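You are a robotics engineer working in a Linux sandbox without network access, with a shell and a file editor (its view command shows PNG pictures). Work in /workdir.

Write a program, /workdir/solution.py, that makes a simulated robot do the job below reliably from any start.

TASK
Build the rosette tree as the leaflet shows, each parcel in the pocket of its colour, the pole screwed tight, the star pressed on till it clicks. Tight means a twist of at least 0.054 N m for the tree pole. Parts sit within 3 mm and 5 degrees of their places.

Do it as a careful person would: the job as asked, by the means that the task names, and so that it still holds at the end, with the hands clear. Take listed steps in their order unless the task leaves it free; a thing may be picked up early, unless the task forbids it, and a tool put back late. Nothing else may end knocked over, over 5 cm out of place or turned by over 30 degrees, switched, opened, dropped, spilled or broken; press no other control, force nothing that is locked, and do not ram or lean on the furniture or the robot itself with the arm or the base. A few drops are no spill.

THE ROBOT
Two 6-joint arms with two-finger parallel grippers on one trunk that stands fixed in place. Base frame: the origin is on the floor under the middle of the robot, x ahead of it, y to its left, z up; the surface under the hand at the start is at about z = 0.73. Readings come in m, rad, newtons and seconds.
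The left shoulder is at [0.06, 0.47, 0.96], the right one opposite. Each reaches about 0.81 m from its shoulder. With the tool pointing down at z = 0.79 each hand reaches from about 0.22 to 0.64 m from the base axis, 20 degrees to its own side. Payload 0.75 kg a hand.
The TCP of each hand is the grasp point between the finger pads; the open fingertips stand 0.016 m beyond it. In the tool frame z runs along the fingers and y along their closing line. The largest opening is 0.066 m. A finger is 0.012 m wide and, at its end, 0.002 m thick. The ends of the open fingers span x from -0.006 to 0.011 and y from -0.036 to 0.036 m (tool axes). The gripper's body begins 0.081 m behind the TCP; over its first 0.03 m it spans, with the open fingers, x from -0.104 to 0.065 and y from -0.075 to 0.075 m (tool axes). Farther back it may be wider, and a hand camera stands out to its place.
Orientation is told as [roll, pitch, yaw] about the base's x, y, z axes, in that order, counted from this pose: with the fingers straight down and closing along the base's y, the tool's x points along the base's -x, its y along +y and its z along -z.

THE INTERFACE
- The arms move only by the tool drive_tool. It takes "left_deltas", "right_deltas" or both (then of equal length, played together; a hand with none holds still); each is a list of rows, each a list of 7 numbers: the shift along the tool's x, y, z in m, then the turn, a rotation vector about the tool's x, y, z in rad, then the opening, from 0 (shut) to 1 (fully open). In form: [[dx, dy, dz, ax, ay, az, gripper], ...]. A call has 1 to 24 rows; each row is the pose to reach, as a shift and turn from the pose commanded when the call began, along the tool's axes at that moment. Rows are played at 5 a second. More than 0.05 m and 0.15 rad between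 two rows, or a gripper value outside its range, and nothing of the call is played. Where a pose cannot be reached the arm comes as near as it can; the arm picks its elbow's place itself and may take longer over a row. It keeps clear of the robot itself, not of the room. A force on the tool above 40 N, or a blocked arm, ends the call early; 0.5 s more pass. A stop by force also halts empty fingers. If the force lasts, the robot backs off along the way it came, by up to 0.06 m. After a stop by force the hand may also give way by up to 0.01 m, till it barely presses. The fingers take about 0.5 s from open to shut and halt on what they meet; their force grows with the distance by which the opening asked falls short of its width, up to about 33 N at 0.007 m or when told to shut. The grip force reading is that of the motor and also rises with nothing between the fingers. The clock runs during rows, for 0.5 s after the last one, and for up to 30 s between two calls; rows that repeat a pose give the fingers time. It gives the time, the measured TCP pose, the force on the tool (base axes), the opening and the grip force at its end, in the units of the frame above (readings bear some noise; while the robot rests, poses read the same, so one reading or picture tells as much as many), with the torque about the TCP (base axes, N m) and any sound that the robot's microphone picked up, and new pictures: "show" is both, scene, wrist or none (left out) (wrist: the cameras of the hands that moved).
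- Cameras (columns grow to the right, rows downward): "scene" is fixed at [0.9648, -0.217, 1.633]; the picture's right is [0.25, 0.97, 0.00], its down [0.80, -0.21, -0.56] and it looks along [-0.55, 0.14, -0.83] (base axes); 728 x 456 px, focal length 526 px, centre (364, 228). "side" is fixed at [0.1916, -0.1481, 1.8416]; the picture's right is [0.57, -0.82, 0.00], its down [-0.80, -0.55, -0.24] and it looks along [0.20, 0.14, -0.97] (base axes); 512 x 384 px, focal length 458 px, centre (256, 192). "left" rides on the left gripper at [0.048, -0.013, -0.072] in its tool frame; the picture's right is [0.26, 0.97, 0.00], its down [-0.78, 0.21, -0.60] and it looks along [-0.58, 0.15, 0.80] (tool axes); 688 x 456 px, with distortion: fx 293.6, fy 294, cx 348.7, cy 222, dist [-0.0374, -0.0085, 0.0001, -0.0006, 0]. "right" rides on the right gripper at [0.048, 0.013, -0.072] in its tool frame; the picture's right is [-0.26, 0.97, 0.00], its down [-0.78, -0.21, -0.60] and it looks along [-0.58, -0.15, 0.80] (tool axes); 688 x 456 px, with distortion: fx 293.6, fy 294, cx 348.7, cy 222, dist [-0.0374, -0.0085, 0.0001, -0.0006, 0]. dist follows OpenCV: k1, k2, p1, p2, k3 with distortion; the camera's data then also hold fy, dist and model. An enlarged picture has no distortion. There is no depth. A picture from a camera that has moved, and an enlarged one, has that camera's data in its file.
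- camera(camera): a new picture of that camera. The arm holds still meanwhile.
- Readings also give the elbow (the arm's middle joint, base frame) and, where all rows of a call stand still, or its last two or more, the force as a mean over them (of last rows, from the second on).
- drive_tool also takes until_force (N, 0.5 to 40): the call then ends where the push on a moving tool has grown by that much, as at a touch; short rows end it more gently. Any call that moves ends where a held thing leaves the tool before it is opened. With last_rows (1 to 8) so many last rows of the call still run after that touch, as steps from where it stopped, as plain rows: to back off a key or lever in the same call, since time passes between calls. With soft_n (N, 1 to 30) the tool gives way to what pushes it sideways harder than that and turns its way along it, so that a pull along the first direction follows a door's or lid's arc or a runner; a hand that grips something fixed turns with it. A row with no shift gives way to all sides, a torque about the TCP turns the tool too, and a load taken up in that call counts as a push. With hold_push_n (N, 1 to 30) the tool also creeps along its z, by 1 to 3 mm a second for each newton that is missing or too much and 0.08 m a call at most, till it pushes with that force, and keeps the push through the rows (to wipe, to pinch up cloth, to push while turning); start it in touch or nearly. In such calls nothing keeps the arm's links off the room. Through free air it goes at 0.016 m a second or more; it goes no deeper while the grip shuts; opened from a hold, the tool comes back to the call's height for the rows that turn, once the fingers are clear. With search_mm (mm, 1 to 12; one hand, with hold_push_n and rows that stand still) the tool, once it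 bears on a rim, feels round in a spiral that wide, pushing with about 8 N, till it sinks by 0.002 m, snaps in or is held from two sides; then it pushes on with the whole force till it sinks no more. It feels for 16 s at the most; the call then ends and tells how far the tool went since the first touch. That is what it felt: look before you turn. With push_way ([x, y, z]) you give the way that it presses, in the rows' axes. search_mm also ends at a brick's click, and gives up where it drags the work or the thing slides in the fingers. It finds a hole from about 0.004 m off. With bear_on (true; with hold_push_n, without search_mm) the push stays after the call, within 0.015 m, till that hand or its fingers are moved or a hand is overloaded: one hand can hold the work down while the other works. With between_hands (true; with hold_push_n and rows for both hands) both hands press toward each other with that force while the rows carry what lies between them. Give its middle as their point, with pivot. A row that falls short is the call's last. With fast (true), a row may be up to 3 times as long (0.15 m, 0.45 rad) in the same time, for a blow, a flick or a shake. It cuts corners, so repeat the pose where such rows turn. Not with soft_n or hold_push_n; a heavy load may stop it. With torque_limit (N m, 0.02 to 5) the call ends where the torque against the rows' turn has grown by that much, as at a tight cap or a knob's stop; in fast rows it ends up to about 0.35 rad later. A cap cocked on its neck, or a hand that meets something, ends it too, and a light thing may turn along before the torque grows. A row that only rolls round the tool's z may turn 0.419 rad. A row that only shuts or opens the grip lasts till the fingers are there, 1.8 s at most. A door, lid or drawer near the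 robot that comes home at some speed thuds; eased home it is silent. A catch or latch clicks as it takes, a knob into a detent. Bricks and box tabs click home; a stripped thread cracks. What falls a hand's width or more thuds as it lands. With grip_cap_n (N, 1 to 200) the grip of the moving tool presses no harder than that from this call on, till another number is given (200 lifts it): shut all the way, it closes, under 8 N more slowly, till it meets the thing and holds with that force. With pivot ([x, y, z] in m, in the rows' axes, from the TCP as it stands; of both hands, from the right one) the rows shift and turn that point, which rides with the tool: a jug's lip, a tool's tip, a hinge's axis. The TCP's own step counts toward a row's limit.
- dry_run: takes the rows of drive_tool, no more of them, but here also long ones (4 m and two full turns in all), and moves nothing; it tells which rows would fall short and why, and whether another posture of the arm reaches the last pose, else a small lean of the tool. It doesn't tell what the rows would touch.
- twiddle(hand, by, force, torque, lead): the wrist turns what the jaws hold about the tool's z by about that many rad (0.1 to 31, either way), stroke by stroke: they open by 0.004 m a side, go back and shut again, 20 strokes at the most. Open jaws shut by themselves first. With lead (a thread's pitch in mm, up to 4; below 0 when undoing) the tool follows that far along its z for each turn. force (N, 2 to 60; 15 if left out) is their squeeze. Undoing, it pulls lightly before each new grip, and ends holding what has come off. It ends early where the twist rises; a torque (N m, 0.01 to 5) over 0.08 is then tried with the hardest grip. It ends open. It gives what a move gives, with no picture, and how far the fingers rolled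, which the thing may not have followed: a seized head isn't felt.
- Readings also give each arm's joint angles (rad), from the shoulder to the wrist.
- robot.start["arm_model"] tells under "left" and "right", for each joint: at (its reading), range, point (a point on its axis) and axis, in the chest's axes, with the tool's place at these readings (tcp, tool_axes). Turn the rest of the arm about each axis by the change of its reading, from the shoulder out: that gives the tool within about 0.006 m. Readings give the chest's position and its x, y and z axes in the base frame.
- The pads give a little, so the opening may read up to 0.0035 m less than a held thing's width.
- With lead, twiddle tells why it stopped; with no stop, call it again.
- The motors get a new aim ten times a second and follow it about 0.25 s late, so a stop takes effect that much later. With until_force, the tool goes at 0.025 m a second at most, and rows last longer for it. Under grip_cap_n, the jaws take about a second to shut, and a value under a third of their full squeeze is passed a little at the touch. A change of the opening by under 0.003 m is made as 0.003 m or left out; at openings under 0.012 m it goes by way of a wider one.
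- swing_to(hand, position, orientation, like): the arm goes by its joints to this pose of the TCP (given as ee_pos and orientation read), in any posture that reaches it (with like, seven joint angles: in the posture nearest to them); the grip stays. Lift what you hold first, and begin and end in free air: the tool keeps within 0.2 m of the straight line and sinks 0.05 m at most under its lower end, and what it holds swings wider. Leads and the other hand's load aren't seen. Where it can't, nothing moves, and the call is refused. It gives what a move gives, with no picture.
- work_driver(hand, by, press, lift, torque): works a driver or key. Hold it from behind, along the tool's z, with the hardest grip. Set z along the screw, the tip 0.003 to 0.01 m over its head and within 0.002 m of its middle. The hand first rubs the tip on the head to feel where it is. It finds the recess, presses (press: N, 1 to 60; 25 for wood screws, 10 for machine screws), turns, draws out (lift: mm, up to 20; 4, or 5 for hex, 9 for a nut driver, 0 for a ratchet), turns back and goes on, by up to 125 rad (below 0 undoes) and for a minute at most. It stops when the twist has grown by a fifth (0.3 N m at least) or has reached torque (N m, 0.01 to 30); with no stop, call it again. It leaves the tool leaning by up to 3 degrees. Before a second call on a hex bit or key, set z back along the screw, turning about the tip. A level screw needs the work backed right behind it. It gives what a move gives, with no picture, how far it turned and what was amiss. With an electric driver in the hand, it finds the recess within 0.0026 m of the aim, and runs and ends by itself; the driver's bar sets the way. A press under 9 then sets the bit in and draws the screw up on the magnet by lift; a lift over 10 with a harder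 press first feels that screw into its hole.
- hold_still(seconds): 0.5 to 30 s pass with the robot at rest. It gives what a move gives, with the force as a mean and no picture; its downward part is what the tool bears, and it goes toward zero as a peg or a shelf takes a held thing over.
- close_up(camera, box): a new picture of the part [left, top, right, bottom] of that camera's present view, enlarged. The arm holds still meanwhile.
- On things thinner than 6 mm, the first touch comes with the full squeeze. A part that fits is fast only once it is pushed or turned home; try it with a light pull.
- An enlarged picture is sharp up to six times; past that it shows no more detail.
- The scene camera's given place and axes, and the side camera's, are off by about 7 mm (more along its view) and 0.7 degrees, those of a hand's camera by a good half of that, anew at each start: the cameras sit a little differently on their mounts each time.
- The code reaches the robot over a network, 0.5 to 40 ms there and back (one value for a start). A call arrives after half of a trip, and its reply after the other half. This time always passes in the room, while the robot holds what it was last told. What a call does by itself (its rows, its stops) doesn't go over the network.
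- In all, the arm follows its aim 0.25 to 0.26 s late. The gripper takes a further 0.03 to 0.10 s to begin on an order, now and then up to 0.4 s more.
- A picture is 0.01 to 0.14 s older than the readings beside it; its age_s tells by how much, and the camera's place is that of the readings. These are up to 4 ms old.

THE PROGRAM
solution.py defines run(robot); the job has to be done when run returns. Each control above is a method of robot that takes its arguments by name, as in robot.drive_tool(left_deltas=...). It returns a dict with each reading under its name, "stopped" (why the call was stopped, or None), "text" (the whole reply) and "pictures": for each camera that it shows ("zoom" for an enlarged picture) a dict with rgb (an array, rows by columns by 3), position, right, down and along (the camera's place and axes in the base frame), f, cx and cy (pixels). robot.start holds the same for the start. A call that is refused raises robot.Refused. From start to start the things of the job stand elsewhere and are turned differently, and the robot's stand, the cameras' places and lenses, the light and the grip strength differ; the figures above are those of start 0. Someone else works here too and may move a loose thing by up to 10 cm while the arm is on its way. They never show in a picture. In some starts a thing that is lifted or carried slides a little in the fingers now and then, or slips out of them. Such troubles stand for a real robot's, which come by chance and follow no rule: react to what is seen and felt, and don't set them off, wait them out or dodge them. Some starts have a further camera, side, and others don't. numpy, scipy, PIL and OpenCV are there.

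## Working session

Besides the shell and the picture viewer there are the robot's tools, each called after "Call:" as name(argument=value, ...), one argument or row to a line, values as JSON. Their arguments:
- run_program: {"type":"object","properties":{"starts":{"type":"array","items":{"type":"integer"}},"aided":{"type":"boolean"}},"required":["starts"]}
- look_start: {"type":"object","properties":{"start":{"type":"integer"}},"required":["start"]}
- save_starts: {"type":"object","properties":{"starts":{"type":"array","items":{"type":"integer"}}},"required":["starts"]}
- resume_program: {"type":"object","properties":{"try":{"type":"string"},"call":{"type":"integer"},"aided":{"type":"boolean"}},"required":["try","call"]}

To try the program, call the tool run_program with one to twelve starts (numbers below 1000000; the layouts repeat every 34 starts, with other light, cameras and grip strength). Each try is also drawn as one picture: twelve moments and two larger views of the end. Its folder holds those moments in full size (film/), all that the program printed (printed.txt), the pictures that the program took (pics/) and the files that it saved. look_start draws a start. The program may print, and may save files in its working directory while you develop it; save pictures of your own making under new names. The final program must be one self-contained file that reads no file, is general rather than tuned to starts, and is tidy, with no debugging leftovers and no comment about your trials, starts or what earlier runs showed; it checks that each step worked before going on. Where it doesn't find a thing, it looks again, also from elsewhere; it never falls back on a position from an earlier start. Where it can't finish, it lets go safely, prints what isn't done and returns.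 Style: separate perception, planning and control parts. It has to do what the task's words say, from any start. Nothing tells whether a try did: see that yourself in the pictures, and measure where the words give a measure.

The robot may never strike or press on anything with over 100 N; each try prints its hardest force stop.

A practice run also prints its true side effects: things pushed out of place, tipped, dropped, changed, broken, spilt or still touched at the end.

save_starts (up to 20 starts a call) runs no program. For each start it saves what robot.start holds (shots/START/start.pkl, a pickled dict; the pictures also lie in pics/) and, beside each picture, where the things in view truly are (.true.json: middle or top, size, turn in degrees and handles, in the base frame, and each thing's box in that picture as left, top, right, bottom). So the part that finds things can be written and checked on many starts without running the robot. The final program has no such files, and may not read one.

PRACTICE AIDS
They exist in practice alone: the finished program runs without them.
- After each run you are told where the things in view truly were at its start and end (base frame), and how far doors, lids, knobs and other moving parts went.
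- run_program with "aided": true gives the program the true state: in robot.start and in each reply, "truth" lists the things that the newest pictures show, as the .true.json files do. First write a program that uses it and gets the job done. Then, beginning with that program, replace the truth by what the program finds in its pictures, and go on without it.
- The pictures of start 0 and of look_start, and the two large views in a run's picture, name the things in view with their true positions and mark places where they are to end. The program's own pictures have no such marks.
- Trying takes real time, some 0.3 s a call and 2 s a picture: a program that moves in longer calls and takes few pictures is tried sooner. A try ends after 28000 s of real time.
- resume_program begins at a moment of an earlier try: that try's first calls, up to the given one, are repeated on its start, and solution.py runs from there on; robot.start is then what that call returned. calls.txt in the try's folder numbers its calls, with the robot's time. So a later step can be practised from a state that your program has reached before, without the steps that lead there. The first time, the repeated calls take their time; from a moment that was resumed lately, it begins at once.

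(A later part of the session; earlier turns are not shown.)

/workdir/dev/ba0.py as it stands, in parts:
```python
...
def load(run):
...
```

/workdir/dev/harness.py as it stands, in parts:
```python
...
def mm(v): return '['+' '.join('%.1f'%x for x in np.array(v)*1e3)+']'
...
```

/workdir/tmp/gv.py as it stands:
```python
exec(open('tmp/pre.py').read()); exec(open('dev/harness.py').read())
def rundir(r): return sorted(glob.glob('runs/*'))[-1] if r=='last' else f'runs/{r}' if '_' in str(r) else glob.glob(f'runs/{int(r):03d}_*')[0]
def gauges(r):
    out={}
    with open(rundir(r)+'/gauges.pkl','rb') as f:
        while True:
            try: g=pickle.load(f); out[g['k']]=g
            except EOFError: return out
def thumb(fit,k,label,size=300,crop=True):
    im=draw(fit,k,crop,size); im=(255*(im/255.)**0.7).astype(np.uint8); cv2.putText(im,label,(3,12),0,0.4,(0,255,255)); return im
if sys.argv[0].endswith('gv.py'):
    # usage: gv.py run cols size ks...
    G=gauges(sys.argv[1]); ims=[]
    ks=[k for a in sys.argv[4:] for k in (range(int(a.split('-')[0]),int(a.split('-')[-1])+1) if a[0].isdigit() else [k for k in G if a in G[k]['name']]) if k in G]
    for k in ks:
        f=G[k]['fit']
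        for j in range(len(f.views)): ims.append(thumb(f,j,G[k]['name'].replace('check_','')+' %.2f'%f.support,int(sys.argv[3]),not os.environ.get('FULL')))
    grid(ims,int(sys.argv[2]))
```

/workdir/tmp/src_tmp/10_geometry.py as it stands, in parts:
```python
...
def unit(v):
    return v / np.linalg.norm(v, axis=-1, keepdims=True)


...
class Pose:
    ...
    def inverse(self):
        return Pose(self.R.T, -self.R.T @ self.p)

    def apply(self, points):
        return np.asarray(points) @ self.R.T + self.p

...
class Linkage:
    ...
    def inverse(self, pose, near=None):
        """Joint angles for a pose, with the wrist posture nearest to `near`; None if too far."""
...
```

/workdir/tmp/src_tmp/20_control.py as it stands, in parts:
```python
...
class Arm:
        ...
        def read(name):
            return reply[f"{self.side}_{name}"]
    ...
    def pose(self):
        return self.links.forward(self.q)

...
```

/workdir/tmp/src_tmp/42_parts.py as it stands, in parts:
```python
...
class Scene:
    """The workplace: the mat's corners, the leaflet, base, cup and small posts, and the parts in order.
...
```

```bash
cd /workdir && cat src/45_finder.py src/50_plan.py; cat dev/build.sh dev/resume.sh; ls dev tmp | head -150
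```

```text
# =============================================================================================
# Perception: finding things
# =============================================================================================

def find_leaflet(points):
    """The pose of the middle of the leaflet's foot, from the many features on its sloping face."""
    points = points[(points[:, 2] > MAT + 0.05) & (points[:, 0] > 0.5) & (points[:, 0] < 0.95)]
    if len(points) < 30:
        raise Trouble("the leaflet is not in sight")
    trios = points[np.random.default_rng(0).integers(len(points), size=(200, 3))]
    normals = unit(np.cross(trios[:, 1] - trios[:, 0], trios[:, 2] - trios[:, 0]) + 1e-12)
    near = np.abs(points @ normals.T - (trios[:, 0] * normals).sum(1)) < 0.003
    face = points[near[:, near.sum(0).argmax()]]
    middle = face.mean(0)
    behind = np.linalg.svd(face - middle, full_matrices=False)[2][2]
    behind *= -np.sign(behind[2])
    across = unit(np.cross(UP, behind))
    upward = np.cross(behind, across)
    middle += across * np.percentile((face - middle) @ across, [0.5, 99.5]).mean()
    return Pose(np.c_[behind, across, upward], middle - upward * (middle[2] - MAT) / upward[2])


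class Finder:
    """Finds things in a set of wide pictures: by colour on maps first, then by their edges."""

    ORDER = ["parcel", "rosette", "star", "trunk", "bead", "pole"]

    def __init__(self, scene, views, casts, screens):
        self.scene, self.layers, self.screens = scene, [], screens
        for view in views:
            logarithm = np.log(view.rgb[::4, ::4][clear_share(view)[::4, ::4] > 0] + 6.0) - casts[view.side]
            self.layers.append((view, clear_share(view, screens), casts[view.side] + np.percentile(logarithm.mean(1), 70)))
        self.lowest, self.low, self.high = (TopView(self.layers, height) for height in (0.737, 0.746, 0.758))
        self.open = (self.lowest.seen & self.high.seen).astype(np.uint8)

    def views_of(self, point, count=4):
        """The views that show a point best."""
        def merit(layer):
            view, clear, _ = layer
            return sample(clear, view.project(point)[None, None])[0, 0] / np.linalg.norm(point - view.pose.p)
        return [layer[0] for layer in sorted(self.layers, key=merit)[::-1][:count] if merit(layer) > 0]

    def strike_out(self, solid, pose, margin=3):
        """Keeps further finds away from the place of a known thing."""
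        outline = cv2.convexHull(TopView.cell(pose.apply(solid.quads.reshape(-1, 3)))[:, ::-1].astype(np.int32))
        cv2.fillConvexPoly(self.open, outline, 0)
        cv2.polylines(self.open, [outline], True, 0, 2 * margin)

    def peaks(self, score, least, count=12):
        """The highest scores, with their places, where nothing has been found yet."""
        score = np.where(self.open, score, 0)
        for _ in range(count):
            cell = np.unravel_index(score.argmax(), score.shape)
            if score[cell] < least:
                break
            yield score[cell], TopView.place(cell)
            cv2.circle(score, (int(cell[1]), int(cell[0])), 12, 0, -1)

    def find_mat(self):
        """The corners of the rectangle that holds most grey and least wood."""
        grey = 1 - 2 * np.clip(self.low.share("wood") + self.low.share("brown"), 0, 1)
        grey = np.where(self.low.seen & (self.low.light > -0.45), grey, 0)
        ends = [(200, 450), (300, 900)]
        for axis in (1, 0, 1):
            running = np.cumsum(np.take(grey, range(*ends[1 - axis]), 1 - axis).sum(1 - axis))
            last = (running - np.minimum.accumulate(running)).argmax()
            ends[axis] = running[:last].argmin(), last
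        return TopView.place(np.array(ends).T + 0.5)

    def find_base(self):
        """The base's pose, turned so that its pockets' colours are those of POCKETS."""
        shares = {colour: self.high.share(colour) for colour in ("brown", "red", "blue")}
        for _, xy in self.peaks(cv2.blur(np.maximum.reduce(list(shares.values())), (120, 120)), 0.4):
            guesses = [(Pose(R, np.r_[xy, height]), [0.006] * 3 + [0.02, 0.02, 0.3])
                       for R, height in turned_rests(rot_z(-np.pi / 4), MAT + BASE_HEIGHT, np.pi / 2)]
            fit = best_fit(BASE, self.views_of(guesses[0][0].p, 6), guesses, 0.01)
            if fit.support > 0.5:
                def agreement(pose):
                    return sum(mean_within(shares[colour], 8)[tuple(TopView.cell(pose.apply(place)))]
                               for colour, place in POCKETS)
                return max((fit.pose @ Pose(rot_z(a)) for a in (0, np.pi / 2)), key=agreement)
        raise Trouble("the base is not in sight")

    def likeness(self, part):
        """A map of how much each cell looks like the middle of a part, and the least that counts."""
        size = part.radius * 1000
        if part.kind == "rosette":
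            green = self.low.share("green")
            if part.colour == "green":
                return mean_within(green, size - 2, 14) - mean_within(green, size + 8, size + 2), 0.45
            spokes = [top.spokes(size - 4, 15) - top.spokes(size + 3, size - 3) / 2 for top in (self.low, self.lowest)]
            return np.maximum(*spokes) + self.high.holes() - mean_within(green, size), 0.35
        tint, inner, outer, least = {"parcel": (part.colour, 15, 22, 0.25), "star": ("gold", 7, 14, 0.3),
                                     "trunk": ("brown", 12, 28, 0.4), "bead": ("red", 11, 16, 0.2),
                                     "pole": ("wood", 13, 22, 0.3)}[part.kind]
        shares = [top.share(tint) for top in (self.low, self.lowest if part.kind == "bead" else self.high)]
        if part.kind == "parcel":
            shares = [cv2.morphologyEx(share, cv2.MORPH_CLOSE, np.ones((7, 7))) for share in shares]
        return np.maximum(*(mean_within(s, inner) - mean_within(s, outer + 6, outer) for s in shares)), least

    def has_size(self, rosette, xy):
        """Whether the rim of a rosette at some place fits this one best among those of its colour."""
        rivals = [part for part in self.scene.parts if (part.kind, part.colour) == (rosette.kind, rosette.colour)]
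        return rosette is max(rivals, key=lambda part: self.low.rim(xy, part.radius) + self.lowest.rim(xy, part.radius))

    def fit(self, part, guesses, reach):
        views = self.views_of(guesses[0][0].apply(part.solid.middle))
        return best_fit(part.solid, views, guesses, reach, self.screens)

    def fit_resting(self, part, xy):
        """Fits a part at a place as it usually lies, or as fallen over where that is clearly better."""
        fit = self.fit(part, list(self.scene.resting_poses(part, xy, part.rests)), 0.008)
        if part.falls and fit.support < part.sure + 0.1:
            fit = clearly_better(fit, self.fit(part, list(self.scene.resting_poses(part, xy, part.falls)), 0.008), 0.15)
        return fit

    def accept(self, part, fit):
        part.pose, part.spread = fit.pose, fit.spread
        self.strike_out(part.solid, part.pose)

    def seek(self, part):
        """Takes the first clear fit at a likely place, or else the best one that no close look has refuted."""
        doubtful = []
        for likeness, xy in self.peaks(*self.likeness(part)):
            if part.kind == "rosette" and not self.has_size(part, xy):
                continue
            fit = self.fit_resting(part, xy)
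            if fit.support > part.sure:
                return self.accept(part, fit)
            if fit.support > 0.55 * part.sure and all(np.linalg.norm(xy - place) > 0.015 for place in self.scene.refuted):
                doubtful.append((likeness * fit.support / (1 + 10 * max(0, self.scene.beyond_mat(xy)[0] - 0.1)), fit))
        if doubtful:
            self.accept(part, max(doubtful, key=lambda pair: pair[0])[1])

    def find_parts(self, parts):
        """Confirms the parts that have a pose, unless their place is out of sight, and seeks the others."""
        for part in self.scene.parts:
            if part.placed:
                self.strike_out(part.solid, part.pose)
            elif part in parts and part.pose and len(self.views_of(part.centre)) > 1:
                fit, part.pose = self.fit(part, [(part.pose, part.spread)], 0.004), None
                if fit.support > 0.8 * part.sure:
                    self.accept(part, fit)
        for kind in self.ORDER:
            for part in parts:
                if part.kind == kind and not part.pose:
                    self.seek(part)
            self.strike_out(BASE, self.scene.base, 10)
        if self.scene.pole in parts and self.scene.pole.pose:
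            self.scene.cup = Pose(None, np.r_[self.scene.pole.centre[:2], self.scene.mat_top + 0.032])

    def find_posts(self):
        """The poses of small wooden pegs that stand on the mat."""
        wood, posts = self.low.share("wood"), []
        for _, xy in self.peaks(mean_within(wood, 4) - 2 * mean_within(wood, 12, 7), 0.15):
            guess = Pose(None, np.r_[xy, self.scene.mat_top + 0.009])
            fit = best_fit(POST, self.views_of(guess.p), [(guess, [0.005] * 3 + [0.004] * 3)], 0.006, self.screens)
            posts += [fit.pose] * int(fit.support > 0.6)
        return posts
# =============================================================================================
# Planning: free room and routes
# =============================================================================================

class Room:
    """Blocks to keep clear of, each given with its frame."""

    def __init__(self, blocks):
        poses = [frame @ middle for frame, (middle, _, _) in blocks]
        self.R, self.p = np.array([pose.R for pose in poses]), np.array([pose.p for pose in poses])
        self.half, self.corner = (np.array([shape[k] for _, shape in blocks]) for k in (1, 2))

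    def distances(self, points, which=slice(None)):
        corner = self.corner[which, None]
        x, y, z = np.moveaxis(np.abs((points - self.p[which, None]) @ self.R[which]) - self.half[which, None], 2, 0)
        x, y = x + corner, y + corner
        side = np.hypot(np.maximum(x, 0), np.maximum(y, 0)) + np.minimum(np.maximum(x, y), 0) - corner
        return np.hypot(np.maximum(side, 0), np.maximum(z, 0)) + np.minimum(np.maximum(side, z), 0)

    def clearance(self, balls):
        """The least distance of any ball, given as place and radius, from any block."""
        rough = (self.distances(balls[::17, :3]) - balls[::17, 3]).min(1)
        return (self.distances(balls[:, :3], rough < rough.min() + 0.035) - balls[:, 3]).min()


class Figure:
    """An arm's hand at some opening, with its load, as balls that grow with their distance from the fingertips."""

    def __init__(self, arm, opening, loaded=False):
        self.arm = arm
        points = [arm.body_points, fingers(opening).cloud(0.006)]
        if loaded and arm.part:
            points.append(arm.hold.apply(arm.part.solid.cloud(0.009)))
        points = np.concatenate(points)
        self.balls = np.c_[points, 0.035 * np.maximum(np.linalg.norm(points - [0, 0, 0.012], axis=1) - 0.025, 0)]

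    def at(self, q):
        elbow, wrist, tool, _ = self.arm.links.chain(q)
        forearm = np.c_[np.linspace(wrist, elbow, 18), np.full(18, 0.04)]
        return np.r_[forearm, np.c_[tool.apply(self.balls[:, :3]), self.balls[:, 3]]]


def arm_blocks(arm, q):
    """An arm as an obstacle for the other one."""
    elbow, wrist, tool, _ = arm.links.chain(q)
    return [(tool, block(35, 60, -75, 17, 25)), (tool @ Pose(None, [-0.024, 0, 0]), block(90, 75, -230, -70, 30)),
            (Pose(rot_between(UP, unit(elbow - wrist)), wrist), drum(45, -30, 330))]


def joint_runs(links, poses):
    """The joint angles along some poses, for each posture of the wrist that gets through them all."""
    for roll in (0.0, np.pi):
        run = [np.full(6, roll)]
        for pose in poses:
            run.append(links.inverse(pose, run[-1]))
            if run[-1] is None:
                return
        run = np.array(run[1:])
        if links.within_limits(run) and (np.abs(np.diff(run, axis=0)) < 1).all():
            yield run


def posture_cost(links, run):
    """Grows as the arm nears its full stretch, the shoulder its stop or the wrist its straight pose."""
    stretch = np.linalg.norm(np.array([links.chain(q)[1] for q in run]) - links.shoulder, axis=1).max()
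    bend = np.abs(run[:, 4]).min() * (np.ptp(np.sign(run[:, 4])) == 0)
    if stretch > 0.598 or bend < 0.12:
        return np.inf
    strains = np.array([(stretch - 0.56) / 0.022, (0.5 - bend) / 0.2, (run[:, 1].max() - links.limits[1, 1]) / 0.04 + 2])
    return (np.maximum(strains, 0) ** 2).sum() + 0.05 * (run[0, 3] ** 2 + run[0, 5] ** 2)


def detours(links, q):
    """Postures round about one: with the tool drawn back, aside and up, and with the arm folded."""
    tool, axes = links.forward(q), np.array([-level(q[0]), level(q[0] + np.pi / 2), UP])
    shifts = itertools.product((0, 0.06, 0.16), (-0.05, 0, 0.05), (0, 0.04, 0.1, 0.2))
    postures = [links.inverse(tool.shifted(np.array(shift) @ axes), q) for shift in shifts] + [np.r_[q[0], -0.55, 1.7, q[3:]]]
    return [q for q in postures if q is not None and links.within_limits(q)]


def route(figure, room, start, goal, margin=0.02):
    """Joint waypoints from one posture to another that keep clear of the room, by a smaller margin if need be."""
    links, lever = figure.arm.links, np.array([0.6, 0.6, 0.45, 0.2, 0.3, 0.13])
    ends = [(q, room.clearance(figure.at(q))) for q in (start, goal)]

    def length(a, b):
        return np.linalg.norm((b - a) * lever, axis=-1)

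    def spare(q):
        need = min(margin, *(min(clear, 0.7 * clear) - 0.001 + 0.12 * length(q, end) for end, clear in ends))
        return room.clearance(figure.at(q)) - need

    def free(a, b):
        gone, whole = 0.0, length(a, b)
        while gone < whole:
            left = spare(a + (b - a) * gone / whole)
            if left < 0:
                return False
            gone += max(0.006, 0.6 * left)
        return True

    if free(start, goal):
        return [goal]
    stops = np.array([start, goal] + [q for q in detours(links, start) + detours(links, goal) if spare(q) > 0])
    costs, tried = length(stops[:, None], stops) + 0.05, set()
    while True:
        total, before = dijkstra(costs, indices=1, return_predecessors=True)
        if np.isinf(total[0]):
            if margin < 0.005:
                raise Trouble(f"no free route for the {figure.arm.side} arm")
            return route(figure, room, start, goal, margin / 2.2)
        way = [0]
        while way[-1] != 1:
            way.append(before[way[-1]])
        for i, j in set(zip(way, way[1:])) - tried:
            tried.add((i, j))
            if not free(stops[i], stops[j]):
                costs[i, j] = costs[j, i] = np.inf
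        if np.isfinite(costs[way[:-1], way[1:]]).all():
            return stops[way[1:]]
#!/bin/bash
# usage: build.sh [dev files...]
cd /workdir
python3 - "$@" <<'P'
import glob,sys
parts=[open(f).read().strip('\n') for f in sorted(glob.glob('src/*.py'))]
if len(sys.argv)>1: parts+=[open('dev/devtools.py').read()]+[open(f).read() for f in sys.argv[1:]]
open('solution.py','w').write('\n\n\n'.join(parts)+'\n')
P
python3 -m py_compile solution.py
#!/bin/bash
# usage: resume.sh run call [more dev files]
cd /workdir; f=$(ls /workdir/runs/$(printf %03d $1)_*/state_$2.pkl | head -1); echo "RESUME='$f'" > tmp/res.py; shift; shift
dev/build.sh dev/harness.py tmp/res.py "$@"; echo $f
dev:
ba0.py
base0.py
build.sh
devtools.py
e1.py
e10.py
e11.py
e12.py
e13.py
e14.py
e15.py
e16.py
e17.py
e2.py
e3.py
e4.py
e5.py
e6.py
e7.py
e8.py
e9.py
exp1.py
harness.py
ik0.py
kin0.py
plot.py
resume.sh
s1.py
s2.py
t1.py
t2.py
x5.py

tmp:
a.png
a1.py
a2.py
a3.py
a4.py
a5.py
a6.py
a7.py
b.png
ba2.py
big0.pkl
big5.pkl
big8.pkl
c.png
cal5.txt
cal_004_start0.pkl
cal_004_start5.pkl
cal_004_start8.pkl
cov.py
d.png
d0.py
d1.py
d2.py
d3.py
d4.py
d5.py
dev031.pkl
e.py
g1.py
gm.py
gv.py
h1.py
h2.py
h3.py
hov.pkl
lg.sh
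m0.png
m12.png
m18.png
m6.png
mem.py
mk_tracks.py
mkscenes.py
mock.py
o0.png
o1.txt
o10.png
o2.txt
ortho.py
p1.py
p2.py
pre.py
prep.py
q1.py
q2.py
q3.py
q4.py
q5.py
q6.py
r1.py
r2.py
r3.py
r4.py
rb.py
res.py
route.pkl
scene0.pkl
scene15.pkl
scene16.pkl
scene17.pkl
scene18.pkl
scene2.pkl
scene3.pkl
scene7.pkl
scene_0.pkl
scene_1.pkl
scene_10.pkl
scene_11.pkl
scene_12.pkl
scene_15.pkl
scene_16.pkl
scene_17.pkl
scene_18.pkl
scene_2.pkl
scene_3.pkl
scene_4.pkl
scene_5.pkl
scene_6.pkl
scene_7.pkl
scene_8.pkl
scene_9.pkl
show.py
src_041
src_042
src_043
src_tmp
sub.py
t.py
t1.py
t2.py
t3.py
t4.py
th.py
thr.pkl
tr_004_start0.pkl
tr_004_start5.pkl
tr_004_start8.pkl
trk0.pkl
trk031.pkl
trk15.pkl
trk16.pkl
trk17.pkl
trk18.pkl
trk2.pkl
trk3.pkl
```

```bash
cd /workdir && cat tmp/th.py; for s in 4 5 7 9; do grep -A1 "adopt shift" runs/043_start$s/log.txt | grep -B1 -A0 "x" | grep "adopt shift" | awk '{print $5,$6,$7}' | tr '\n' ' '; echo; done; sed -n '/DELIVER giant/,/ERRAND/p' runs/043_start9/log.txt | head -40
```

```text
import sys,re,glob
def vecs(l): return [list(map(float,v.split())) for v in re.findall(r'\[([^\]]*)\]',l)]
for d in sorted(glob.glob('runs/%s*'%sys.argv[1])):
    L=open(d+'/log.txt').read().split('\n')
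    for i,l in enumerate(L):
        if 'gauge_from_aside' in l and ' n1 ' in l:
            N=[]; j=i-1
            while 'adopt' not in L[j]: 
                if 'nudge' in L[j]: N.append(vecs(L[j]))
                j-=1
            w=l.split(); dd,rr=vecs(l)[:2]; nxt=next((x for x in L[i+1:i+4] if 'TROUBLE' in x),''); out='FORCE' if 'force' in nxt else 'T:'+nxt[-18:] if nxt else ''
            m=N[0][0]; h=lambda v:(v[0]**2+v[1]**2)**.5
            if len(sys.argv)>2 and not out and m[2]<1: continue
            print(d[-2:],w[2],w[4][:9].ljust(9),'n%d'%len(N),'lat %.1f %.1f %.1f %.1f'%tuple(h(n[0]) for n in N[3::-1]),'dz %4.1f %4.1f %4.1f'%tuple(n[0][2] for n in N[2::-1]),'depth %.1f tilt %.0f'%(6-m[2]-dd[2],h(rr)),'sup',w[7],out)




#529 1329s DELIVER giant green rosette 5
#535 1341s    g65 check_held giant_green_rosette n1 sup 0.73 d [0.0 0.0 -0.1] [0.0 -0.0 0.0]
#546 1368s    g66 anchored POLE_TOP n1 sup 0.93 d [-0.9 0.6 -1.2] [-0.1 -0.0 -0.0]
#546 1368s    g67 anchored POLE_TOP n1 sup 0.86 d [0.1 1.4 -1.3] [0.0 0.1 0.0]
#546 1369s    g68 gauge_from_aside giant_green_rosette n2 sup 0.81 d [-0.8 -1.1 0.9] [-0.1 -1.3 -0.4]
#546 1369s    adopt shift [0.7 1.1 -0.9]
#548 1374s       nudge [-0.7 1.5 -3.2] F [11.3 -9.6  3.5]
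#549 1375s       nudge [-0.2 -0.0 -0.1] F [-13.9  13.5  -1.6]
#550 1377s       nudge [-0.2 0.4 -1.9] F [ 3.1 -3.9  5. ]
#551 1378s       nudge [1.3 -0.4 4.9] F [-1.1 -0.3 -8.5]
#552 1381s       nudge [1.0 0.2 -3.8] F [ 4.8 -3.8  5.7]
#553 1384s       nudge [0.1 0.2 2.2] F [ 1.7 -2.7 -7.3]
#554 1385s       nudge [0.2 0.5 -0.2] F [-16.1  15.1  -4.1]
#555 1386s       nudge [-0.7 -0.7 0.6] F [ 3.8 -3.2  5.4]
#556 1389s       nudge [-0.0 0.1 -0.2] F [ 3.4 -2.3  4.7]
#557 1391s       nudge [0.4 0.3 0.8] F [ 3.8 -2.2  4.8]
#559 1395s    g69 gauge_from_aside giant_green_rosette n1 sup 0.70 d [-1.2 -0.6 -1.6] [3.9 1.0 -0.1]
#559 1395s    adopt shift [1.3 0.3 1.6]
#565 1415s    g70 check_lying giant_green_rosette n1 sup 0.77 d [-0.5 0.1 1.9] [-0.5 0.0 0.0]
#565 1416s ERRAND red bead left lean 0.92 cost 0.1 at [437.5 360.4 737.3] 
```

```bash
cd /workdir && cat tmp/pre.py; cat tmp/t1.py; cat tmp/t3.py | head -40; cat dev/devtools.py
```

```text
import glob
for f in sorted(glob.glob('/workdir/src/*.py')): exec(open(f).read())
exec(open('/workdir/dev/devtools.py').read())
exec(open('/workdir/dev/plot.py').read())
import json
class FakeRobot:
    def __init__(s,i): s.start=pickle.load(open(f'/workdir/shots/{i}/start.pkl','rb'))
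def ortho(v,origin,ex,ey,xr,yr,s=4000,step=0.01,gain=1.0,grid_on=True):
    xs=np.arange(xr[0],xr[1],1/s); ys=np.arange(yr[0],yr[1],1/s)
    P=np.array(origin)+xs[None,:,None]*np.array(ex)+ys[:,None,None]*np.array(ey)
    px=v.project(P).astype(np.float32)
    im=cv2.remap(v.rgb[...,::-1],px[...,0],px[...,1],cv2.INTER_CUBIC)
    if gain!=1: im=(255*(im/255.)**(1/gain)).astype(np.uint8)
    im=np.ascontiguousarray(im)
    if grid_on:
        ov=im.copy()
        for x in np.arange(np.ceil(xr[0]/step),xr[1]/step):
            c=int(round((x*step-xr[0])*s)); cv2.line(ov,(c,0),(c,im.shape[0]),(0,255,255) if x else (0,0,255),1)
        for y in np.arange(np.ceil(yr[0]/step),yr[1]/step):
            c=int(round((y*step-yr[0])*s)); cv2.line(ov,(0,c),(im.shape[1],c),(0,255,255) if y else (0,0,255),1)
        im=cv2.addWeighted(im,0.65,ov,0.35,0)
        for x in np.arange(np.ceil(xr[0]/step),xr[1]/step): cv2.putText(im,'%g'%round(x*step*1e3,1),(int((x*step-xr[0])*s)-8,10),0,0.35,(255,255,255))
        for y in np.arange(np.ceil(yr[0]/step),yr[1]/step): cv2.putText(im,'%g'%round(y*step*1e3,1),(0,int((y*step-yr[0])*s)+3),0,0.35,(255,255,255))
    return im
def tri(vs,pxs):
    A=np.zeros((3,3)); b=np.zeros(3)
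    for v,p in zip(vs,pxs):
        r=v.rays([p])[0]; M=np.eye(3)-np.outer(r,r); A+=M; b+=M@v.pose.p
    X=np.linalg.solve(A,b); return X,[np.linalg.norm(v.project(X)-p).round(1) for v,p in zip(vs,pxs)]
def circ(v,pxs,z):
    P=v.onto_level(pxs,z)[:,:2]; s=np.linalg.lstsq(np.c_[2*P,np.ones(len(P))],(P**2).sum(1),rcond=None)[0]
    return s[:2],2e3*np.sqrt(s[2]+s[:2]@s[:2])
def draw(fit,k=0,crop=True,size=460,col=(0,255,255),im=None):
    v=fit.views[k]; e=Edges(fit.solid,fit.pose,v,fit.spacing,fit.screens[k]); im=np.ascontiguousarray(v.rgb[...,::-1])
    lo,hi=(np.maximum(e.pixels.min(0)-25,0).astype(int),np.minimum(e.pixels.max(0)+25,v.size).astype(int)) if crop and len(e.pixels) else (np.zeros(2,int),np.array(v.size))
    s=size/max(hi-lo); im=cv2.resize(im[lo[1]:hi[1],lo[0]:hi[0]],None,fx=s,fy=s,interpolation=cv2.INTER_CUBIC)
    for p in (e.pixels-lo+0.5)*s-0.5: cv2.circle(im,tuple((p*16).astype(int).tolist()),12,col,-1,cv2.LINE_AA,4)
    return np.ascontiguousarray(im[::-1,::-1])
def tell(n,f): 
    C=np.sqrt(np.diag(np.linalg.inv(f.information))) if hasattr(f,'information') else np.zeros(6)
    print(n,(f.pose.p*1e3).round(2),'tilt',np.degrees(f.pose.R[:2,2]).round(2),'sup %.2f sc %.2f'%(f.support,f.score),'sd',(C[:3]*1e3).round(2),np.degrees(C[3:]).round(1))
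def big_set(st):
    fn=f'/workdir/tmp/big{st}.pkl'
    if os.path.exists(fn): return load_views(fn)
    run=f'/workdir/runs/004_start{st}'
    L=pickle.load(open(run+'/log.pkl','rb')); fs=[f for f in sorted(glob.glob(run+'/pics/*.png')) if not f.split('/')[-1].startswith('000')]
    arms={s:Arm(FakeRobot(st),s) for s in('left','right')}; views=[]
    for r,f in zip([r for r in L if r['tag']=='pic'],fs):
        v=View(dict(r['pic'],rgb=cv2.imread(f)[...,::-1]),r['cam']); v.motor=arms[v.side].links.from_readings(r['q']); v.width=0.066; views.append(v)
    pts,m=calibrate(arms,views[::2])
    for v in views: v.pose=arms[v.side].true_camera(v); v.tool=arms[v.side].links.forward(v.motor+arms[v.side].offsets)
    save_views(fn,views,pts=pts,cal={s:np.r_[a.offsets,a.lens_error.p,rot_log(a.lens_error.R)] for s,a in arms.items()}); return load_views(fn)
def solve_dims(make,x0,groups,reach=0.0008,sp=0.001,S=[.01,.01,.01,.1,.1,.1],rounds=4,free=None):
    """groups: list of (views, pose). Gauss-Newton on the dimensions with a pose per group."""
    x=np.array(x0,float); poses=[p for _,p in groups]; free=range(len(x)) if free is None else free
    for it in range(rounds):
        solid=make(*x); H=np.eye(len(x))*1.0; g=np.zeros(len(x)); alts=[make(*(x+0.01*np.eye(len(x))[k])) for k in range(len(x))]
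        for gi,(vs,_) in enumerate(groups):
            f=Fit(solid,vs,poses[gi],S,sp).refine((2*reach,reach,reach)); poses[gi]=f.pose; Js=[];ms=[];ws=[]
            for e in f.edges():
                off,st=e.find(reach); v=e.view
                # nearest model edge for each point
                A,B=[v.project(f.pose.apply(solid.edges[:,k])) for k in(0,1)]; d=B-A
                t=np.clip(((e.pixels[:,None]-A)*d).sum(2)/((d*d).sum(1)+1e-9),0,1); dist=np.linalg.norm(A+t[...,None]*d-e.pixels[:,None],axis=2)
                front=solid.facing(f.pose.inverse().apply(v.pose.p))[solid.sides].sum(1); dist[:,~((front==1)|(solid.sharp&(front==2)))]=1e9
                w=dist.argmin(1); t=t[np.arange(len(w)),w][:,None]
                def px(s): return v.project(f.pose.apply(s.edges[w,0]*(1-t)+s.edges[w,1]*t))
                Jx=np.stack([((px(a)-px(solid))*e.normals).sum(1)/0.01*(k in free) for k,a in enumerate(alts)],1)
                Js.append(np.c_[np.einsum("nij,nj->ni",e.by_pose,e.normals),Jx]/e.scale[:,None]); m=off/e.scale; ms.append(m)
                ws.append(st*e.weights/np.hypot(0.0002,1/e.scale)**2/(1+(m/np.maximum(0.4*reach,0.7/e.scale))**2)**2)
            J=np.concatenate(Js);m=np.concatenate(ms);w=np.concatenate(ws); N=J.T@(w[:,None]*J); b=J.T@(w*m); Ci=np.linalg.inv(N[:6,:6]+f.prior)
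            H+=N[6:,6:]-N[6:,:6]@Ci@N[:6,6:]; g+=b[6:]-N[6:,:6]@Ci@b[:6]
        x+=np.linalg.solve(H,g)
    print('dims',x.round(2),'sd',np.sqrt(np.diag(np.linalg.inv(H))).round(2),[(p.p*1e3).round(1) for p in poses]); return x,poses
def truth(i):
    out={}
    for f in glob.glob(f'/workdir/shots/{i}/pics/*.true.json'):
        for t in json.load(open(f))['things']: out[t['name'],tuple(t['centre'])]=t
    return list(out.values())
def survey(st,run='900'):
    d=load_views(f'/workdir/data/{run}_start{st}/cal.pkl'); A={s:Arm(FakeRobot(st),s) for s in('left','right')}
    for s,a in A.items():
        c=d['cal'][s]; a.offsets=c[:6]; a.lens_error=Pose(rot_exp(c[9:]),c[6:9])
    return A,d['views'],d['pts']
def tracks_of(st,views):
    fn=f'/workdir/tmp/trk{st}.pkl'
    if not os.path.exists(fn): pickle.dump(find_tracks(views),open(fn,'wb'))
    return pickle.load(open(fn,'rb'))
exec(open('tmp/gv.py').read()); cv2.setNumThreads(1)
C=[]
for d in sorted(glob.glob('runs/%s*'%sys.argv[1])):
    r=d[5:]; G=gauges(r); L=open(d+'/log.txt').read().split('\n')
    for i,l in enumerate(L):
        if 'gauge_from_aside' in l and ' n1 ' in l:
            k=int(l.split()[2][1:]); nxt=next((x for x in L[i+1:i+4] if 'TROUBLE' in x),''); out='FORCE' if 'force' in nxt else 'T:'+nxt[-12:] if nxt else ''
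            a1,a2,g,v=(G[k-j] for j in (3,2,1,0))
            hand,screens=g['a']; hand2=v['a'][0]
            C.append(dict(r=r,k=k,name=l.split()[4].replace('_',' '),out=out,raw=[a1['fit'].views[0],a2['fit'].views[0]],top=a1['pose'],ascr=a1['a'][2],held=g['pose'],tool=hand[0][1],w=2*np.abs(hand[0][0].quads[...,1]-0.001).min(),
               screens=screens,verdict=v['fit'].views[0],held2=v['pose'],tool2=hand2[0][1],old=(a1['fit'].pose,a2['fit'].pose,g['fit'].pose,v['fit'].pose)))
pickle.dump(C,open('tmp/thr.pkl','wb')); print(len(C))
exec(open('tmp/gv.py').read()); cv2.setNumThreads(1)
C=pickle.load(open('tmp/thr.pkl','rb')); parts={p.name:p for p in Scene().parts}
sel=sys.argv[1].split(','); SQ=[float(x) for x in sys.argv[2].split(',')] if len(sys.argv)>2 else [None]
for c in C:
    if not any(a==str(c['k']) or a in c['name'] for a in sel): continue
    part=parts[c['name']]; top=c['top']; side='left' if c['raw'][0].side=='right' else 'right'; body=hand_body(side)
    V=[v.moved(top@gauge(POLE_TOP,[v],top,[0.004]*3+[0.01]*3,0.014,c['ascr']).pose.inverse()) for v in c['raw']]
    hand=[(fingers(c['w']),c['tool']),(body,c['tool'])]; hand2=[(fingers(c['w']),c['tool2']),(body,c['tool2'])]
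    row=[]
    for sq in SQ:
        if sq:
            rank=["giant","huge","large","medium","small","little","tiny"].index(part.size); part.gripped=rosette_solid(68-7.2*rank,24-0.6*rank,sq)
        f=gauge_shown(part,V,c['held'],hand,c['screens'])
        row.append('%.2f %s'%(f.support,mm((f.pose.apply(part.tip)-c['old'][2].apply(part.tip))@np.array([np.cross(c['tool'].R[:,1],UP),c['tool'].R[:,1]]).T)))
    ang=[round(np.degrees(math.acos(abs(unit((v.pose.p-top.p)*[1,1,0])@c['tool'].R[:,1])))) for v in V]
    print(c['r'][-1],c['k'],c['name'][:9].ljust(9),'w%.1f'%(c['w']*1e3),ang,*row,c['out'],flush=True)
import pickle, time, os, sys
np.set_printoptions(precision=4, suppress=True, linewidth=200)
class Rec:
    """records calls"""
    def __init__(s, robot): s._r=robot; s.start=robot.start; s.Refused=robot.Refused; s.log=[]; s.n=0; s.n0=0
    def __getattr__(s, name):
        f=getattr(s._r,name)
        def call(**kw):
            r=f(**kw); s.n+=1
            with open('calls.log','a') as o:
                o.write(f"#{s.n+s.n0} {name} "+str({k:(len(v) if k.endswith('deltas') else v) for k,v in kw.items()})[:200]+' | '+' ; '.join(l for l in r.get('text','').split('\n') if not l.startswith(('left_','right_','chest')))+'\n')
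            return r
        return call
def view_pack(v):
    d={k:x for k,x in v.__dict__.items() if k not in('cache','screens')}
    for k in list(d):
        if isinstance(d[k],Pose): d[k]=('pose',d[k].R,d[k].p)
    d['rgb']=cv2.imencode('.png',v.rgb)[1]
    return d
def view_unpack(d):
    v=View.__new__(View); v.__dict__.update({k:(Pose(x[1],x[2]) if isinstance(x,tuple) and len(x)==3 and isinstance(x[0],str) else x) for k,x in d.items()}); v.rgb=cv2.imdecode(d['rgb'],1); v.cache={}; v.screens=[(fingers(v.width),v.tool)] if hasattr(v,'width') else []; return v
def save_views(name, views, **extra): pickle.dump(dict(views=[view_pack(v) for v in views], **extra), open(name,'wb'))
def load_views(name):
    d=pickle.load(open(name,'rb')); d['views']=[view_unpack(v) for v in d['views']]; return d
```

```bash
cd /workdir && cat > tmp/t5.py <<'E'
exec(open('tmp/gv.py').read()); cv2.setNumThreads(1)
C=pickle.load(open('tmp/thr.pkl','rb')); parts={p.name:p for p in Scene().parts}
for c in C:
    a,b=c['raw'][1],c['verdict']; part=parts[c['name']]
    top=c['top']
    d=(b.read@a.read.inverse()).apply(top.p)-top.p
    dz=c['old'][3].apply(part.tip)-c['held2'].apply(part.tip)
    ray=unit(top.p-a.pose.p)
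    print(c['r'][-1],c['k'],c['name'][:9].ljust(9),'creep',mm(d),'verdict-arm',mm(dz),'elev %.0f'%np.degrees(np.arcsin(-ray[2])),'ang %.0f'%np.degrees(math.acos(abs(unit(ray*[1,1,0])@c['tool'].R[:,1]))),'dist %.0f'%(np.linalg.norm(top.p-a.pose.p)*1e3),'lean %.2f'%math.acos(-c['tool'].R[2,2]),c['out'])
E
cat tmp/gv.py | head -20; python3 tmp/t5.py
```

```text
exec(open('tmp/pre.py').read()); exec(open('dev/harness.py').read())
def rundir(r): return sorted(glob.glob('runs/*'))[-1] if r=='last' else f'runs/{r}' if '_' in str(r) else glob.glob(f'runs/{int(r):03d}_*')[0]
def gauges(r):
    out={}
    with open(rundir(r)+'/gauges.pkl','rb') as f:
        while True:
            try: g=pickle.load(f); out[g['k']]=g
            except EOFError: return out
def thumb(fit,k,label,size=300,crop=True):
    im=draw(fit,k,crop,size); im=(255*(im/255.)**0.7).astype(np.uint8); cv2.putText(im,label,(3,12),0,0.4,(0,255,255)); return im
if sys.argv[0].endswith('gv.py'):
    # usage: gv.py run cols size ks...
    G=gauges(sys.argv[1]); ims=[]
    ks=[k for a in sys.argv[4:] for k in (range(int(a.split('-')[0]),int(a.split('-')[-1])+1) if a[0].isdigit() else [k for k in G if a in G[k]['name']]) if k in G]
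    for k in ks:
        f=G[k]['fit']
        for j in range(len(f.views)): ims.append(thumb(f,j,G[k]['name'].replace('check_','')+' %.2f'%f.support,int(sys.argv[3]),not os.environ.get('FULL')))
    grid(ims,int(sys.argv[2]))
4 65 brown tru creep [0.2 -0.0 0.8] verdict-arm [-0.7 -3.6 -0.1] elev 10 ang 7 dist 250 lean 0.91 T:nto the pole
4 70 brown tru creep [0.3 -0.1 1.5] verdict-arm [-0.6 -3.8 -1.9] elev 10 ang 68 dist 248 lean 0.91 
4 82 giant gre creep [-0.1 -0.2 1.4] verdict-arm [0.0 -0.3 -2.4] elev 9 ang 7 dist 249 lean 0.91 
4 90 red bead  creep [-0.4 0.0 0.6] verdict-arm [0.3 -1.5 -1.7] elev 5 ang 6 dist 189 lean 0.90 
4 98 huge crea creep [0.1 0.2 0.4] verdict-arm [-1.1 0.1 -2.7] elev 8 ang 5 dist 189 lean 0.91 
4 106 red bead  creep [-0.2 0.1 0.1] verdict-arm [-0.7 -0.8 -2.2] elev 7 ang 6 dist 188 lean 0.77 
4 114 large gre creep [-0.2 -0.1 0.9] verdict-arm [-0.8 0.3 -1.5] elev 9 ang 7 dist 250 lean 0.91 
4 122 red bead  creep [-0.1 -0.3 1.1] verdict-arm [-0.3 -1.3 -3.4] elev 7 ang 6 dist 189 lean 0.77 
4 130 medium cr creep [-0.5 0.1 -0.3] verdict-arm [0.0 -1.1 -1.4] elev 10 ang 7 dist 249 lean 0.76 
4 138 red bead  creep [0.1 0.5 -0.7] verdict-arm [0.6 -1.4 -1.1] elev 9 ang 19 dist 188 lean 0.78 
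4 146 small gre creep [0.1 0.2 1.1] verdict-arm [-0.6 -0.8 -1.3] elev 8 ang 6 dist 189 lean 0.77 FORCE
4 155 small gre creep [0.1 0.1 0.8] verdict-arm [-1.6 0.4 -2.2] elev 10 ang 67 dist 250 lean 1.31 T:nto the pole
4 172 small gre creep [0.3 0.5 0.1] verdict-arm [-1.2 0.0 -1.4] elev 9 ang 4 dist 189 lean 0.78 FORCE
4 180 red bead  creep [0.3 0.5 -0.0] verdict-arm [0.4 -1.2 -1.5] elev 8 ang 19 dist 190 lean 0.77 
4 188 little cr creep [0.1 -0.2 1.1] verdict-arm [-1.2 -0.6 -1.2] elev 9 ang 22 dist 249 lean 0.77 T: in the hand
4 193 little cr creep [0.1 0.3 0.6] verdict-arm [-0.1 -0.2 -2.1] elev 9 ang 5 dist 191 lean 0.95 
4 205 red bead  creep [-0.9 0.0 0.5] verdict-arm [1.3 -0.0 -0.4] elev 8 ang 22 dist 190 lean 0.77 T:nto the pole
4 210 red bead  creep [-0.5 -0.3 -0.0] verdict-arm [-0.3 -0.1 -2.3] elev 8 ang 21 dist 189 lean 0.78 
4 218 tiny gree creep [-0.2 -0.4 1.4] verdict-arm [-0.3 0.9 -2.7] elev 9 ang 49 dist 251 lean 0.77 
4 226 gold star creep [-0.3 -0.6 1.3] verdict-arm [0.3 -1.4 -1.7] elev 9 ang 7 dist 247 lean 1.39 
5 81 brown tru creep [-0.1 -0.2 -0.2] verdict-arm [-0.2 1.0 -0.1] elev 4 ang 82 dist 148 lean 0.91 
5 89 giant gre creep [0.2 0.4 1.0] verdict-arm [-0.8 -0.5 -1.3] elev 6 ang 2 dist 196 lean 0.90 
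5 97 red bead  creep [-0.4 0.1 -0.1] verdict-arm [1.4 -2.9 -2.2] elev 5 ang 82 dist 149 lean 0.92 
5 105 huge crea creep [-0.9 0.7 0.3] verdict-arm [1.2 0.5 0.2] elev 5 ang 17 dist 198 lean 0.91 
5 113 red bead  creep [0.1 0.3 1.5] verdict-arm [0.0 0.1 -2.9] elev 5 ang 17 dist 198 lean 0.77 
5 121 large gre creep [-0.2 0.3 0.6] verdict-arm [-0.5 1.6 -1.6] elev 5 ang 17 dist 197 lean 0.91 
5 129 red bead  creep [-0.1 0.1 -0.1] verdict-arm [0.8 -1.9 -0.1] elev 7 ang 53 dist 198 lean 0.91 
5 137 medium cr creep [0.4 0.2 0.9] verdict-arm [-1.4 -0.2 -2.0] elev 7 ang 39 dist 196 lean 0.91 
5 145 red bead  creep [-1.0 0.3 0.0] verdict-arm [0.5 0.0 -2.9] elev 7 ang 17 dist 200 lean 0.77 
5 153 small gre creep [-0.1 0.0 1.6] verdict-arm [0.2 2.3 -2.1] elev 6 ang 17 dist 198 lean 0.77 T: in the hand
5 158 small gre creep [-0.0 0.4 0.9] verdict-arm [-0.5 -0.9 -2.0] elev 6 ang 39 dist 259 lean 0.56 
5 166 red bead  creep [-0.4 -0.1 0.2] verdict-arm [0.5 -4.5 -2.0] elev 7 ang 39 dist 198 lean 0.91 T:nto the pole
5 171 red bead  creep [0.4 -0.1 1.5] verdict-arm [-0.6 -1.1 -1.8] elev 27 ang 83 dist 161 lean 0.94 
5 179 little cr creep [-0.6 -0.1 0.2] verdict-arm [0.7 -0.7 0.5] elev 7 ang 39 dist 197 lean 0.91 
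5 187 red bead  creep [-0.1 -0.6 0.4] verdict-arm [1.1 -1.2 -0.5] elev 7 ang 53 dist 197 lean 0.91 T:nto the pole
5 192 red bead  creep [-0.5 -0.4 0.5] verdict-arm [0.0 -1.0 -2.4] elev 9 ang 53 dist 200 lean 0.93 
5 200 tiny gree creep [-0.2 0.2 1.2] verdict-arm [-0.7 1.7 -2.2] elev 6 ang 32 dist 197 lean 0.77 
5 208 gold star creep [-0.3 0.8 0.1] verdict-arm [-0.3 -0.9 2.1] elev 6 ang 16 dist 199 lean 1.38 T:nto the pole
5 213 gold star creep [-0.1 0.3 0.8] verdict-arm [0.3 -1.3 -0.5] elev 6 ang 18 dist 199 lean 1.42 T: on the pole
6 64 brown tru creep [-0.2 0.4 0.2] verdict-arm [1.0 -1.8 -2.2] elev 14 ang 8 dist 212 lean 0.91 
6 76 giant gre creep [-0.0 -0.2 2.5] verdict-arm [-0.4 0.5 -1.3] elev 6 ang 8 dist 208 lean 0.92 FORCE
6 105 giant gre creep [1.0 -0.5 5.6] verdict-arm [-1.5 -0.5 -4.4] elev 7 ang 7 dist 210 lean 0.92 FORCE
7 61 brown tru creep [-0.2 0.1 0.9] verdict-arm [-0.6 -1.9 -3.2] elev 10 ang 8 dist 261 lean 0.93 
7 73 giant gre creep [-0.4 0.4 -0.3] verdict-arm [2.5 0.4 0.1] elev 8 ang 8 dist 259 lean 0.91 T: in the hand
7 82 giant gre creep [-0.1 -0.2 2.1] verdict-arm [0.0 1.2 -5.6] elev 7 ang 9 dist 257 lean 0.91 
7 90 red bead  creep [-0.3 0.3 -0.1] verdict-arm [-0.4 -1.1 -2.3] elev 8 ang 8 dist 257 lean 0.91 
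7 98 huge crea creep [-0.5 0.3 0.9] verdict-arm [0.2 -0.2 -1.7] elev 7 ang 9 dist 257 lean 0.92 
7 106 red bead  creep [-0.5 0.4 0.4] verdict-arm [1.0 -1.4 0.0] elev 8 ang 9 dist 257 lean 0.77 
7 114 large gre creep [-0.1 0.0 1.7] verdict-arm [0.1 0.8 -2.6] elev 8 ang 9 dist 257 lean 0.91 
7 122 red bead  creep [-0.3 0.1 1.4] verdict-arm [-0.7 0.2 -1.0] elev 6 ang 9 dist 199 lean 0.77 
7 130 medium cr creep [-0.8 -0.7 2.2] verdict-arm [0.2 0.4 -2.7] elev 9 ang 8 dist 259 lean 0.79 
7 138 red bead  creep [-0.1 0.0 2.8] verdict-arm [0.2 -0.8 -4.0] elev 6 ang 10 dist 199 lean 0.77 
7 146 small gre creep [-0.3 0.3 0.4] verdict-arm [-0.1 0.0 -1.3] elev 8 ang 8 dist 257 lean 0.92 
7 154 red bead  creep [-0.8 1.1 -0.4] verdict-arm [1.0 -1.4 -0.4] elev 8 ang 8 dist 259 lean 0.77 
7 162 little cr creep [-0.7 -0.4 2.2] verdict-arm [0.8 0.7 -2.5] elev 8 ang 9 dist 259 lean 0.78 
7 171 red bead  creep [0.1 -0.0 1.8] verdict-arm [-0.5 -0.4 -3.1] elev 8 ang 20 dist 257 lean 1.25 
7 179 tiny gree creep [0.2 1.2 -0.3] verdict-arm [-2.3 -0.8 -2.0] elev 9 ang 20 dist 257 lean 0.77 
7 189 gold star creep [0.3 -0.2 1.9] verdict-arm [-0.6 0.5 -3.3] elev 8 ang 9 dist 258 lean 1.40 
9 61 brown tru creep [1.0 -0.6 1.7] verdict-arm [-1.3 0.1 -3.5] elev 8 ang 82 dist 143 lean 0.93 
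9 69 giant gre creep [0.5 -0.6 1.3] verdict-arm [-1.5 0.4 -1.5] elev 9 ang 3 dist 191 lean 0.92 
9 77 red bead  creep [0.4 -0.0 1.0] verdict-arm [-0.1 -0.6 -2.2] elev 7 ang 84 dist 144 lean 0.92 
9 85 huge crea creep [0.1 0.3 0.8] verdict-arm [-2.0 0.2 -1.6] elev 6 ang 11 dist 203 lean 0.91 
9 93 red bead  creep [-0.0 -0.5 0.1] verdict-arm [-0.1 -0.7 -1.6] elev 7 ang 83 dist 144 lean 0.93 
9 101 large gre creep [-0.0 -0.9 1.7] verdict-arm [-0.3 0.8 -2.8] elev 6 ang 4 dist 204 lean 0.91 
9 109 red bead  creep [-0.1 0.3 1.0] verdict-arm [-0.5 -2.2 -1.1] elev 7 ang 82 dist 142 lean 0.93 
9 117 medium cr creep [-0.3 0.2 0.4] verdict-arm [0.6 0.0 -1.3] elev 22 ang 38 dist 200 lean 0.94 
9 125 red bead  creep [-0.0 -0.0 0.6] verdict-arm [0.6 -1.5 -3.7] elev 8 ang 39 dist 191 lean 0.92 
9 135 small gre creep [-0.1 -0.7 2.0] verdict-arm [-1.0 0.5 -2.1] elev 6 ang 3 dist 204 lean 0.77 
9 143 red bead  creep [-0.5 0.1 -0.2] verdict-arm [0.7 1.1 -2.1] elev 4 ang 89 dist 156 lean 0.91 
9 151 little cr creep [0.3 0.8 0.7] verdict-arm [-0.9 -0.3 -1.2] elev 21 ang 38 dist 198 lean 0.94 
9 159 red bead  creep [-0.2 0.1 0.7] verdict-arm [0.3 -1.5 -3.7] elev 10 ang 38 dist 192 lean 0.93 
9 167 tiny gree creep [-0.3 0.9 0.1] verdict-arm [-0.7 -1.0 -0.3] elev 7 ang 11 dist 203 lean 0.79 
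9 177 gold star creep [-0.5 0.1 -0.4] verdict-arm [1.9 0.6 -1.0] elev 6 ang 14 dist 206 lean 1.58 
```

```bash
cd /workdir && cat > solution.py <<'E'
def run(robot):
    r=robot.camera(camera='left'); print('camera',[k for k in r]); print(r['text'][:600])
    r=robot.close_up(camera='left',box=[100,100,300,232]); print('close',[k for k in r]); print(r['text'][:600])
    r=robot.drive_tool(left_deltas=[[0,0,0,0,0,0,1]]); print('drive',[k for k in r])
    r=robot.swing_to(hand='left',position=[0.33,0.15,1.02],orientation=[0,0,0]); print('swing',[k for k in r])
E
grep -n "close_up" runs/043_start9/calls.log | sed -n 20,21p; sed -n 540,560p runs/043_start9/calls.log | cut -c1-220
```

```text
218:#218 close_up {'camera': 'right', 'box': [182, 47, 498, 256]} | 2.10 times; it has an f, cx and cy of its own
229:#229 close_up {'camera': 'right', 'box': [196, 73, 485, 265]} | 2.31 times; it has an f, cx and cy of its own
#540 close_up {'camera': 'right', 'box': [241, 0, 436, 128]} | 3.35 times; it has an f, cx and cy of its own
#541 swing_to {'hand': 'right', 'position': [0.32284389921834405, -0.15866421398858072, 1.0661699614655953], 'orientation': [0.11295393005889531, -1.192505228827442, 1.6926214403495878], 'like': [0.4026984082176615 | t: 
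#542 swing_to {'hand': 'right', 'position': [0.3810100894591766, -0.11610054121328509, 1.0151200851736968], 'orientation': [0.0422959903465252, -1.01521194164975, 0.9712057015742763], 'like': [0.7330411832979173, - | t: 
#543 swing_to {'hand': 'right', 'position': [0.38477529212917694, -0.15408522667701935, 1.0626994097336935], 'orientation': [0.3085767261737879, -1.3680595104363107, 0.015867490411743124], 'like': [1.06610448967664 | t: 
#544 swing_to {'hand': 'right', 'position': [0.35954431346041127, -0.07607414691488304, 1.0551591474364093], 'orientation': [0.26203472672761396, -1.359948570577802, 0.05764083265525008], 'like': [1.238909418472822 | t: 
#545 drive_tool {'right_deltas': 1} | t: 800.8 ; right joints allow a turn about the tool's z of: [4.014, -2.094]
#546 close_up {'camera': 'right', 'box': [238, 0, 435, 131]} | 3.28 times; it has an f, cx and cy of its own
#547 drive_tool {'left_deltas': 2} | t: 803.5 ; left joints allow a turn about the tool's z of: [2.094, -3.84]
#548 drive_tool {'left_deltas': 2} | t: 804.5 ; left joints allow a turn about the tool's z of: [2.094, -3.84]
#549 drive_tool {'left_deltas': 2} | t: 805.4 ; left joints allow a turn about the tool's z of: [2.094, -3.84]
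#550 drive_tool {'left_deltas': 2} | t: 806.3 ; left joints allow a turn about the tool's z of: [2.094, -3.84]
#551 drive_tool {'left_deltas': 2} | t: 807.2 ; left joints allow a turn about the tool's z of: [2.094, -3.84]
#552 drive_tool {'left_deltas': 2} | t: 808.5 ; left joints allow a turn about the tool's z of: [2.094, -3.84]
#553 drive_tool {'left_deltas': 2} | t: 809.4 ; left joints allow a turn about the tool's z of: [2.094, -3.84]
#554 drive_tool {'left_deltas': 2} | t: 810.4 ; left joints allow a turn about the tool's z of: [2.094, -3.84]
#555 drive_tool {'left_deltas': 2} | t: 811.3 ; left joints allow a turn about the tool's z of: [2.094, -3.84]
#556 drive_tool {'left_deltas': 2} | t: 812.2 ; left joints allow a turn about the tool's z of: [2.094, -3.84]
#557 drive_tool {'left_deltas': 2} | t: 813.2 ; left joints allow a turn about the tool's z of: [2.094, -3.84]
#558 drive_tool {'left_deltas': 1} | t: 814.0 ; left joints allow a turn about the tool's z of: [2.094, -3.84]
#559 close_up {'camera': 'right', 'box': [238, 0, 435, 131]} | 3.28 times; it has an f, cx and cy of its own
#560 drive_tool {'left_deltas': 14} | t: 818.9 ; left joints allow a turn about the tool's z of: [1.222, -4.712]
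```

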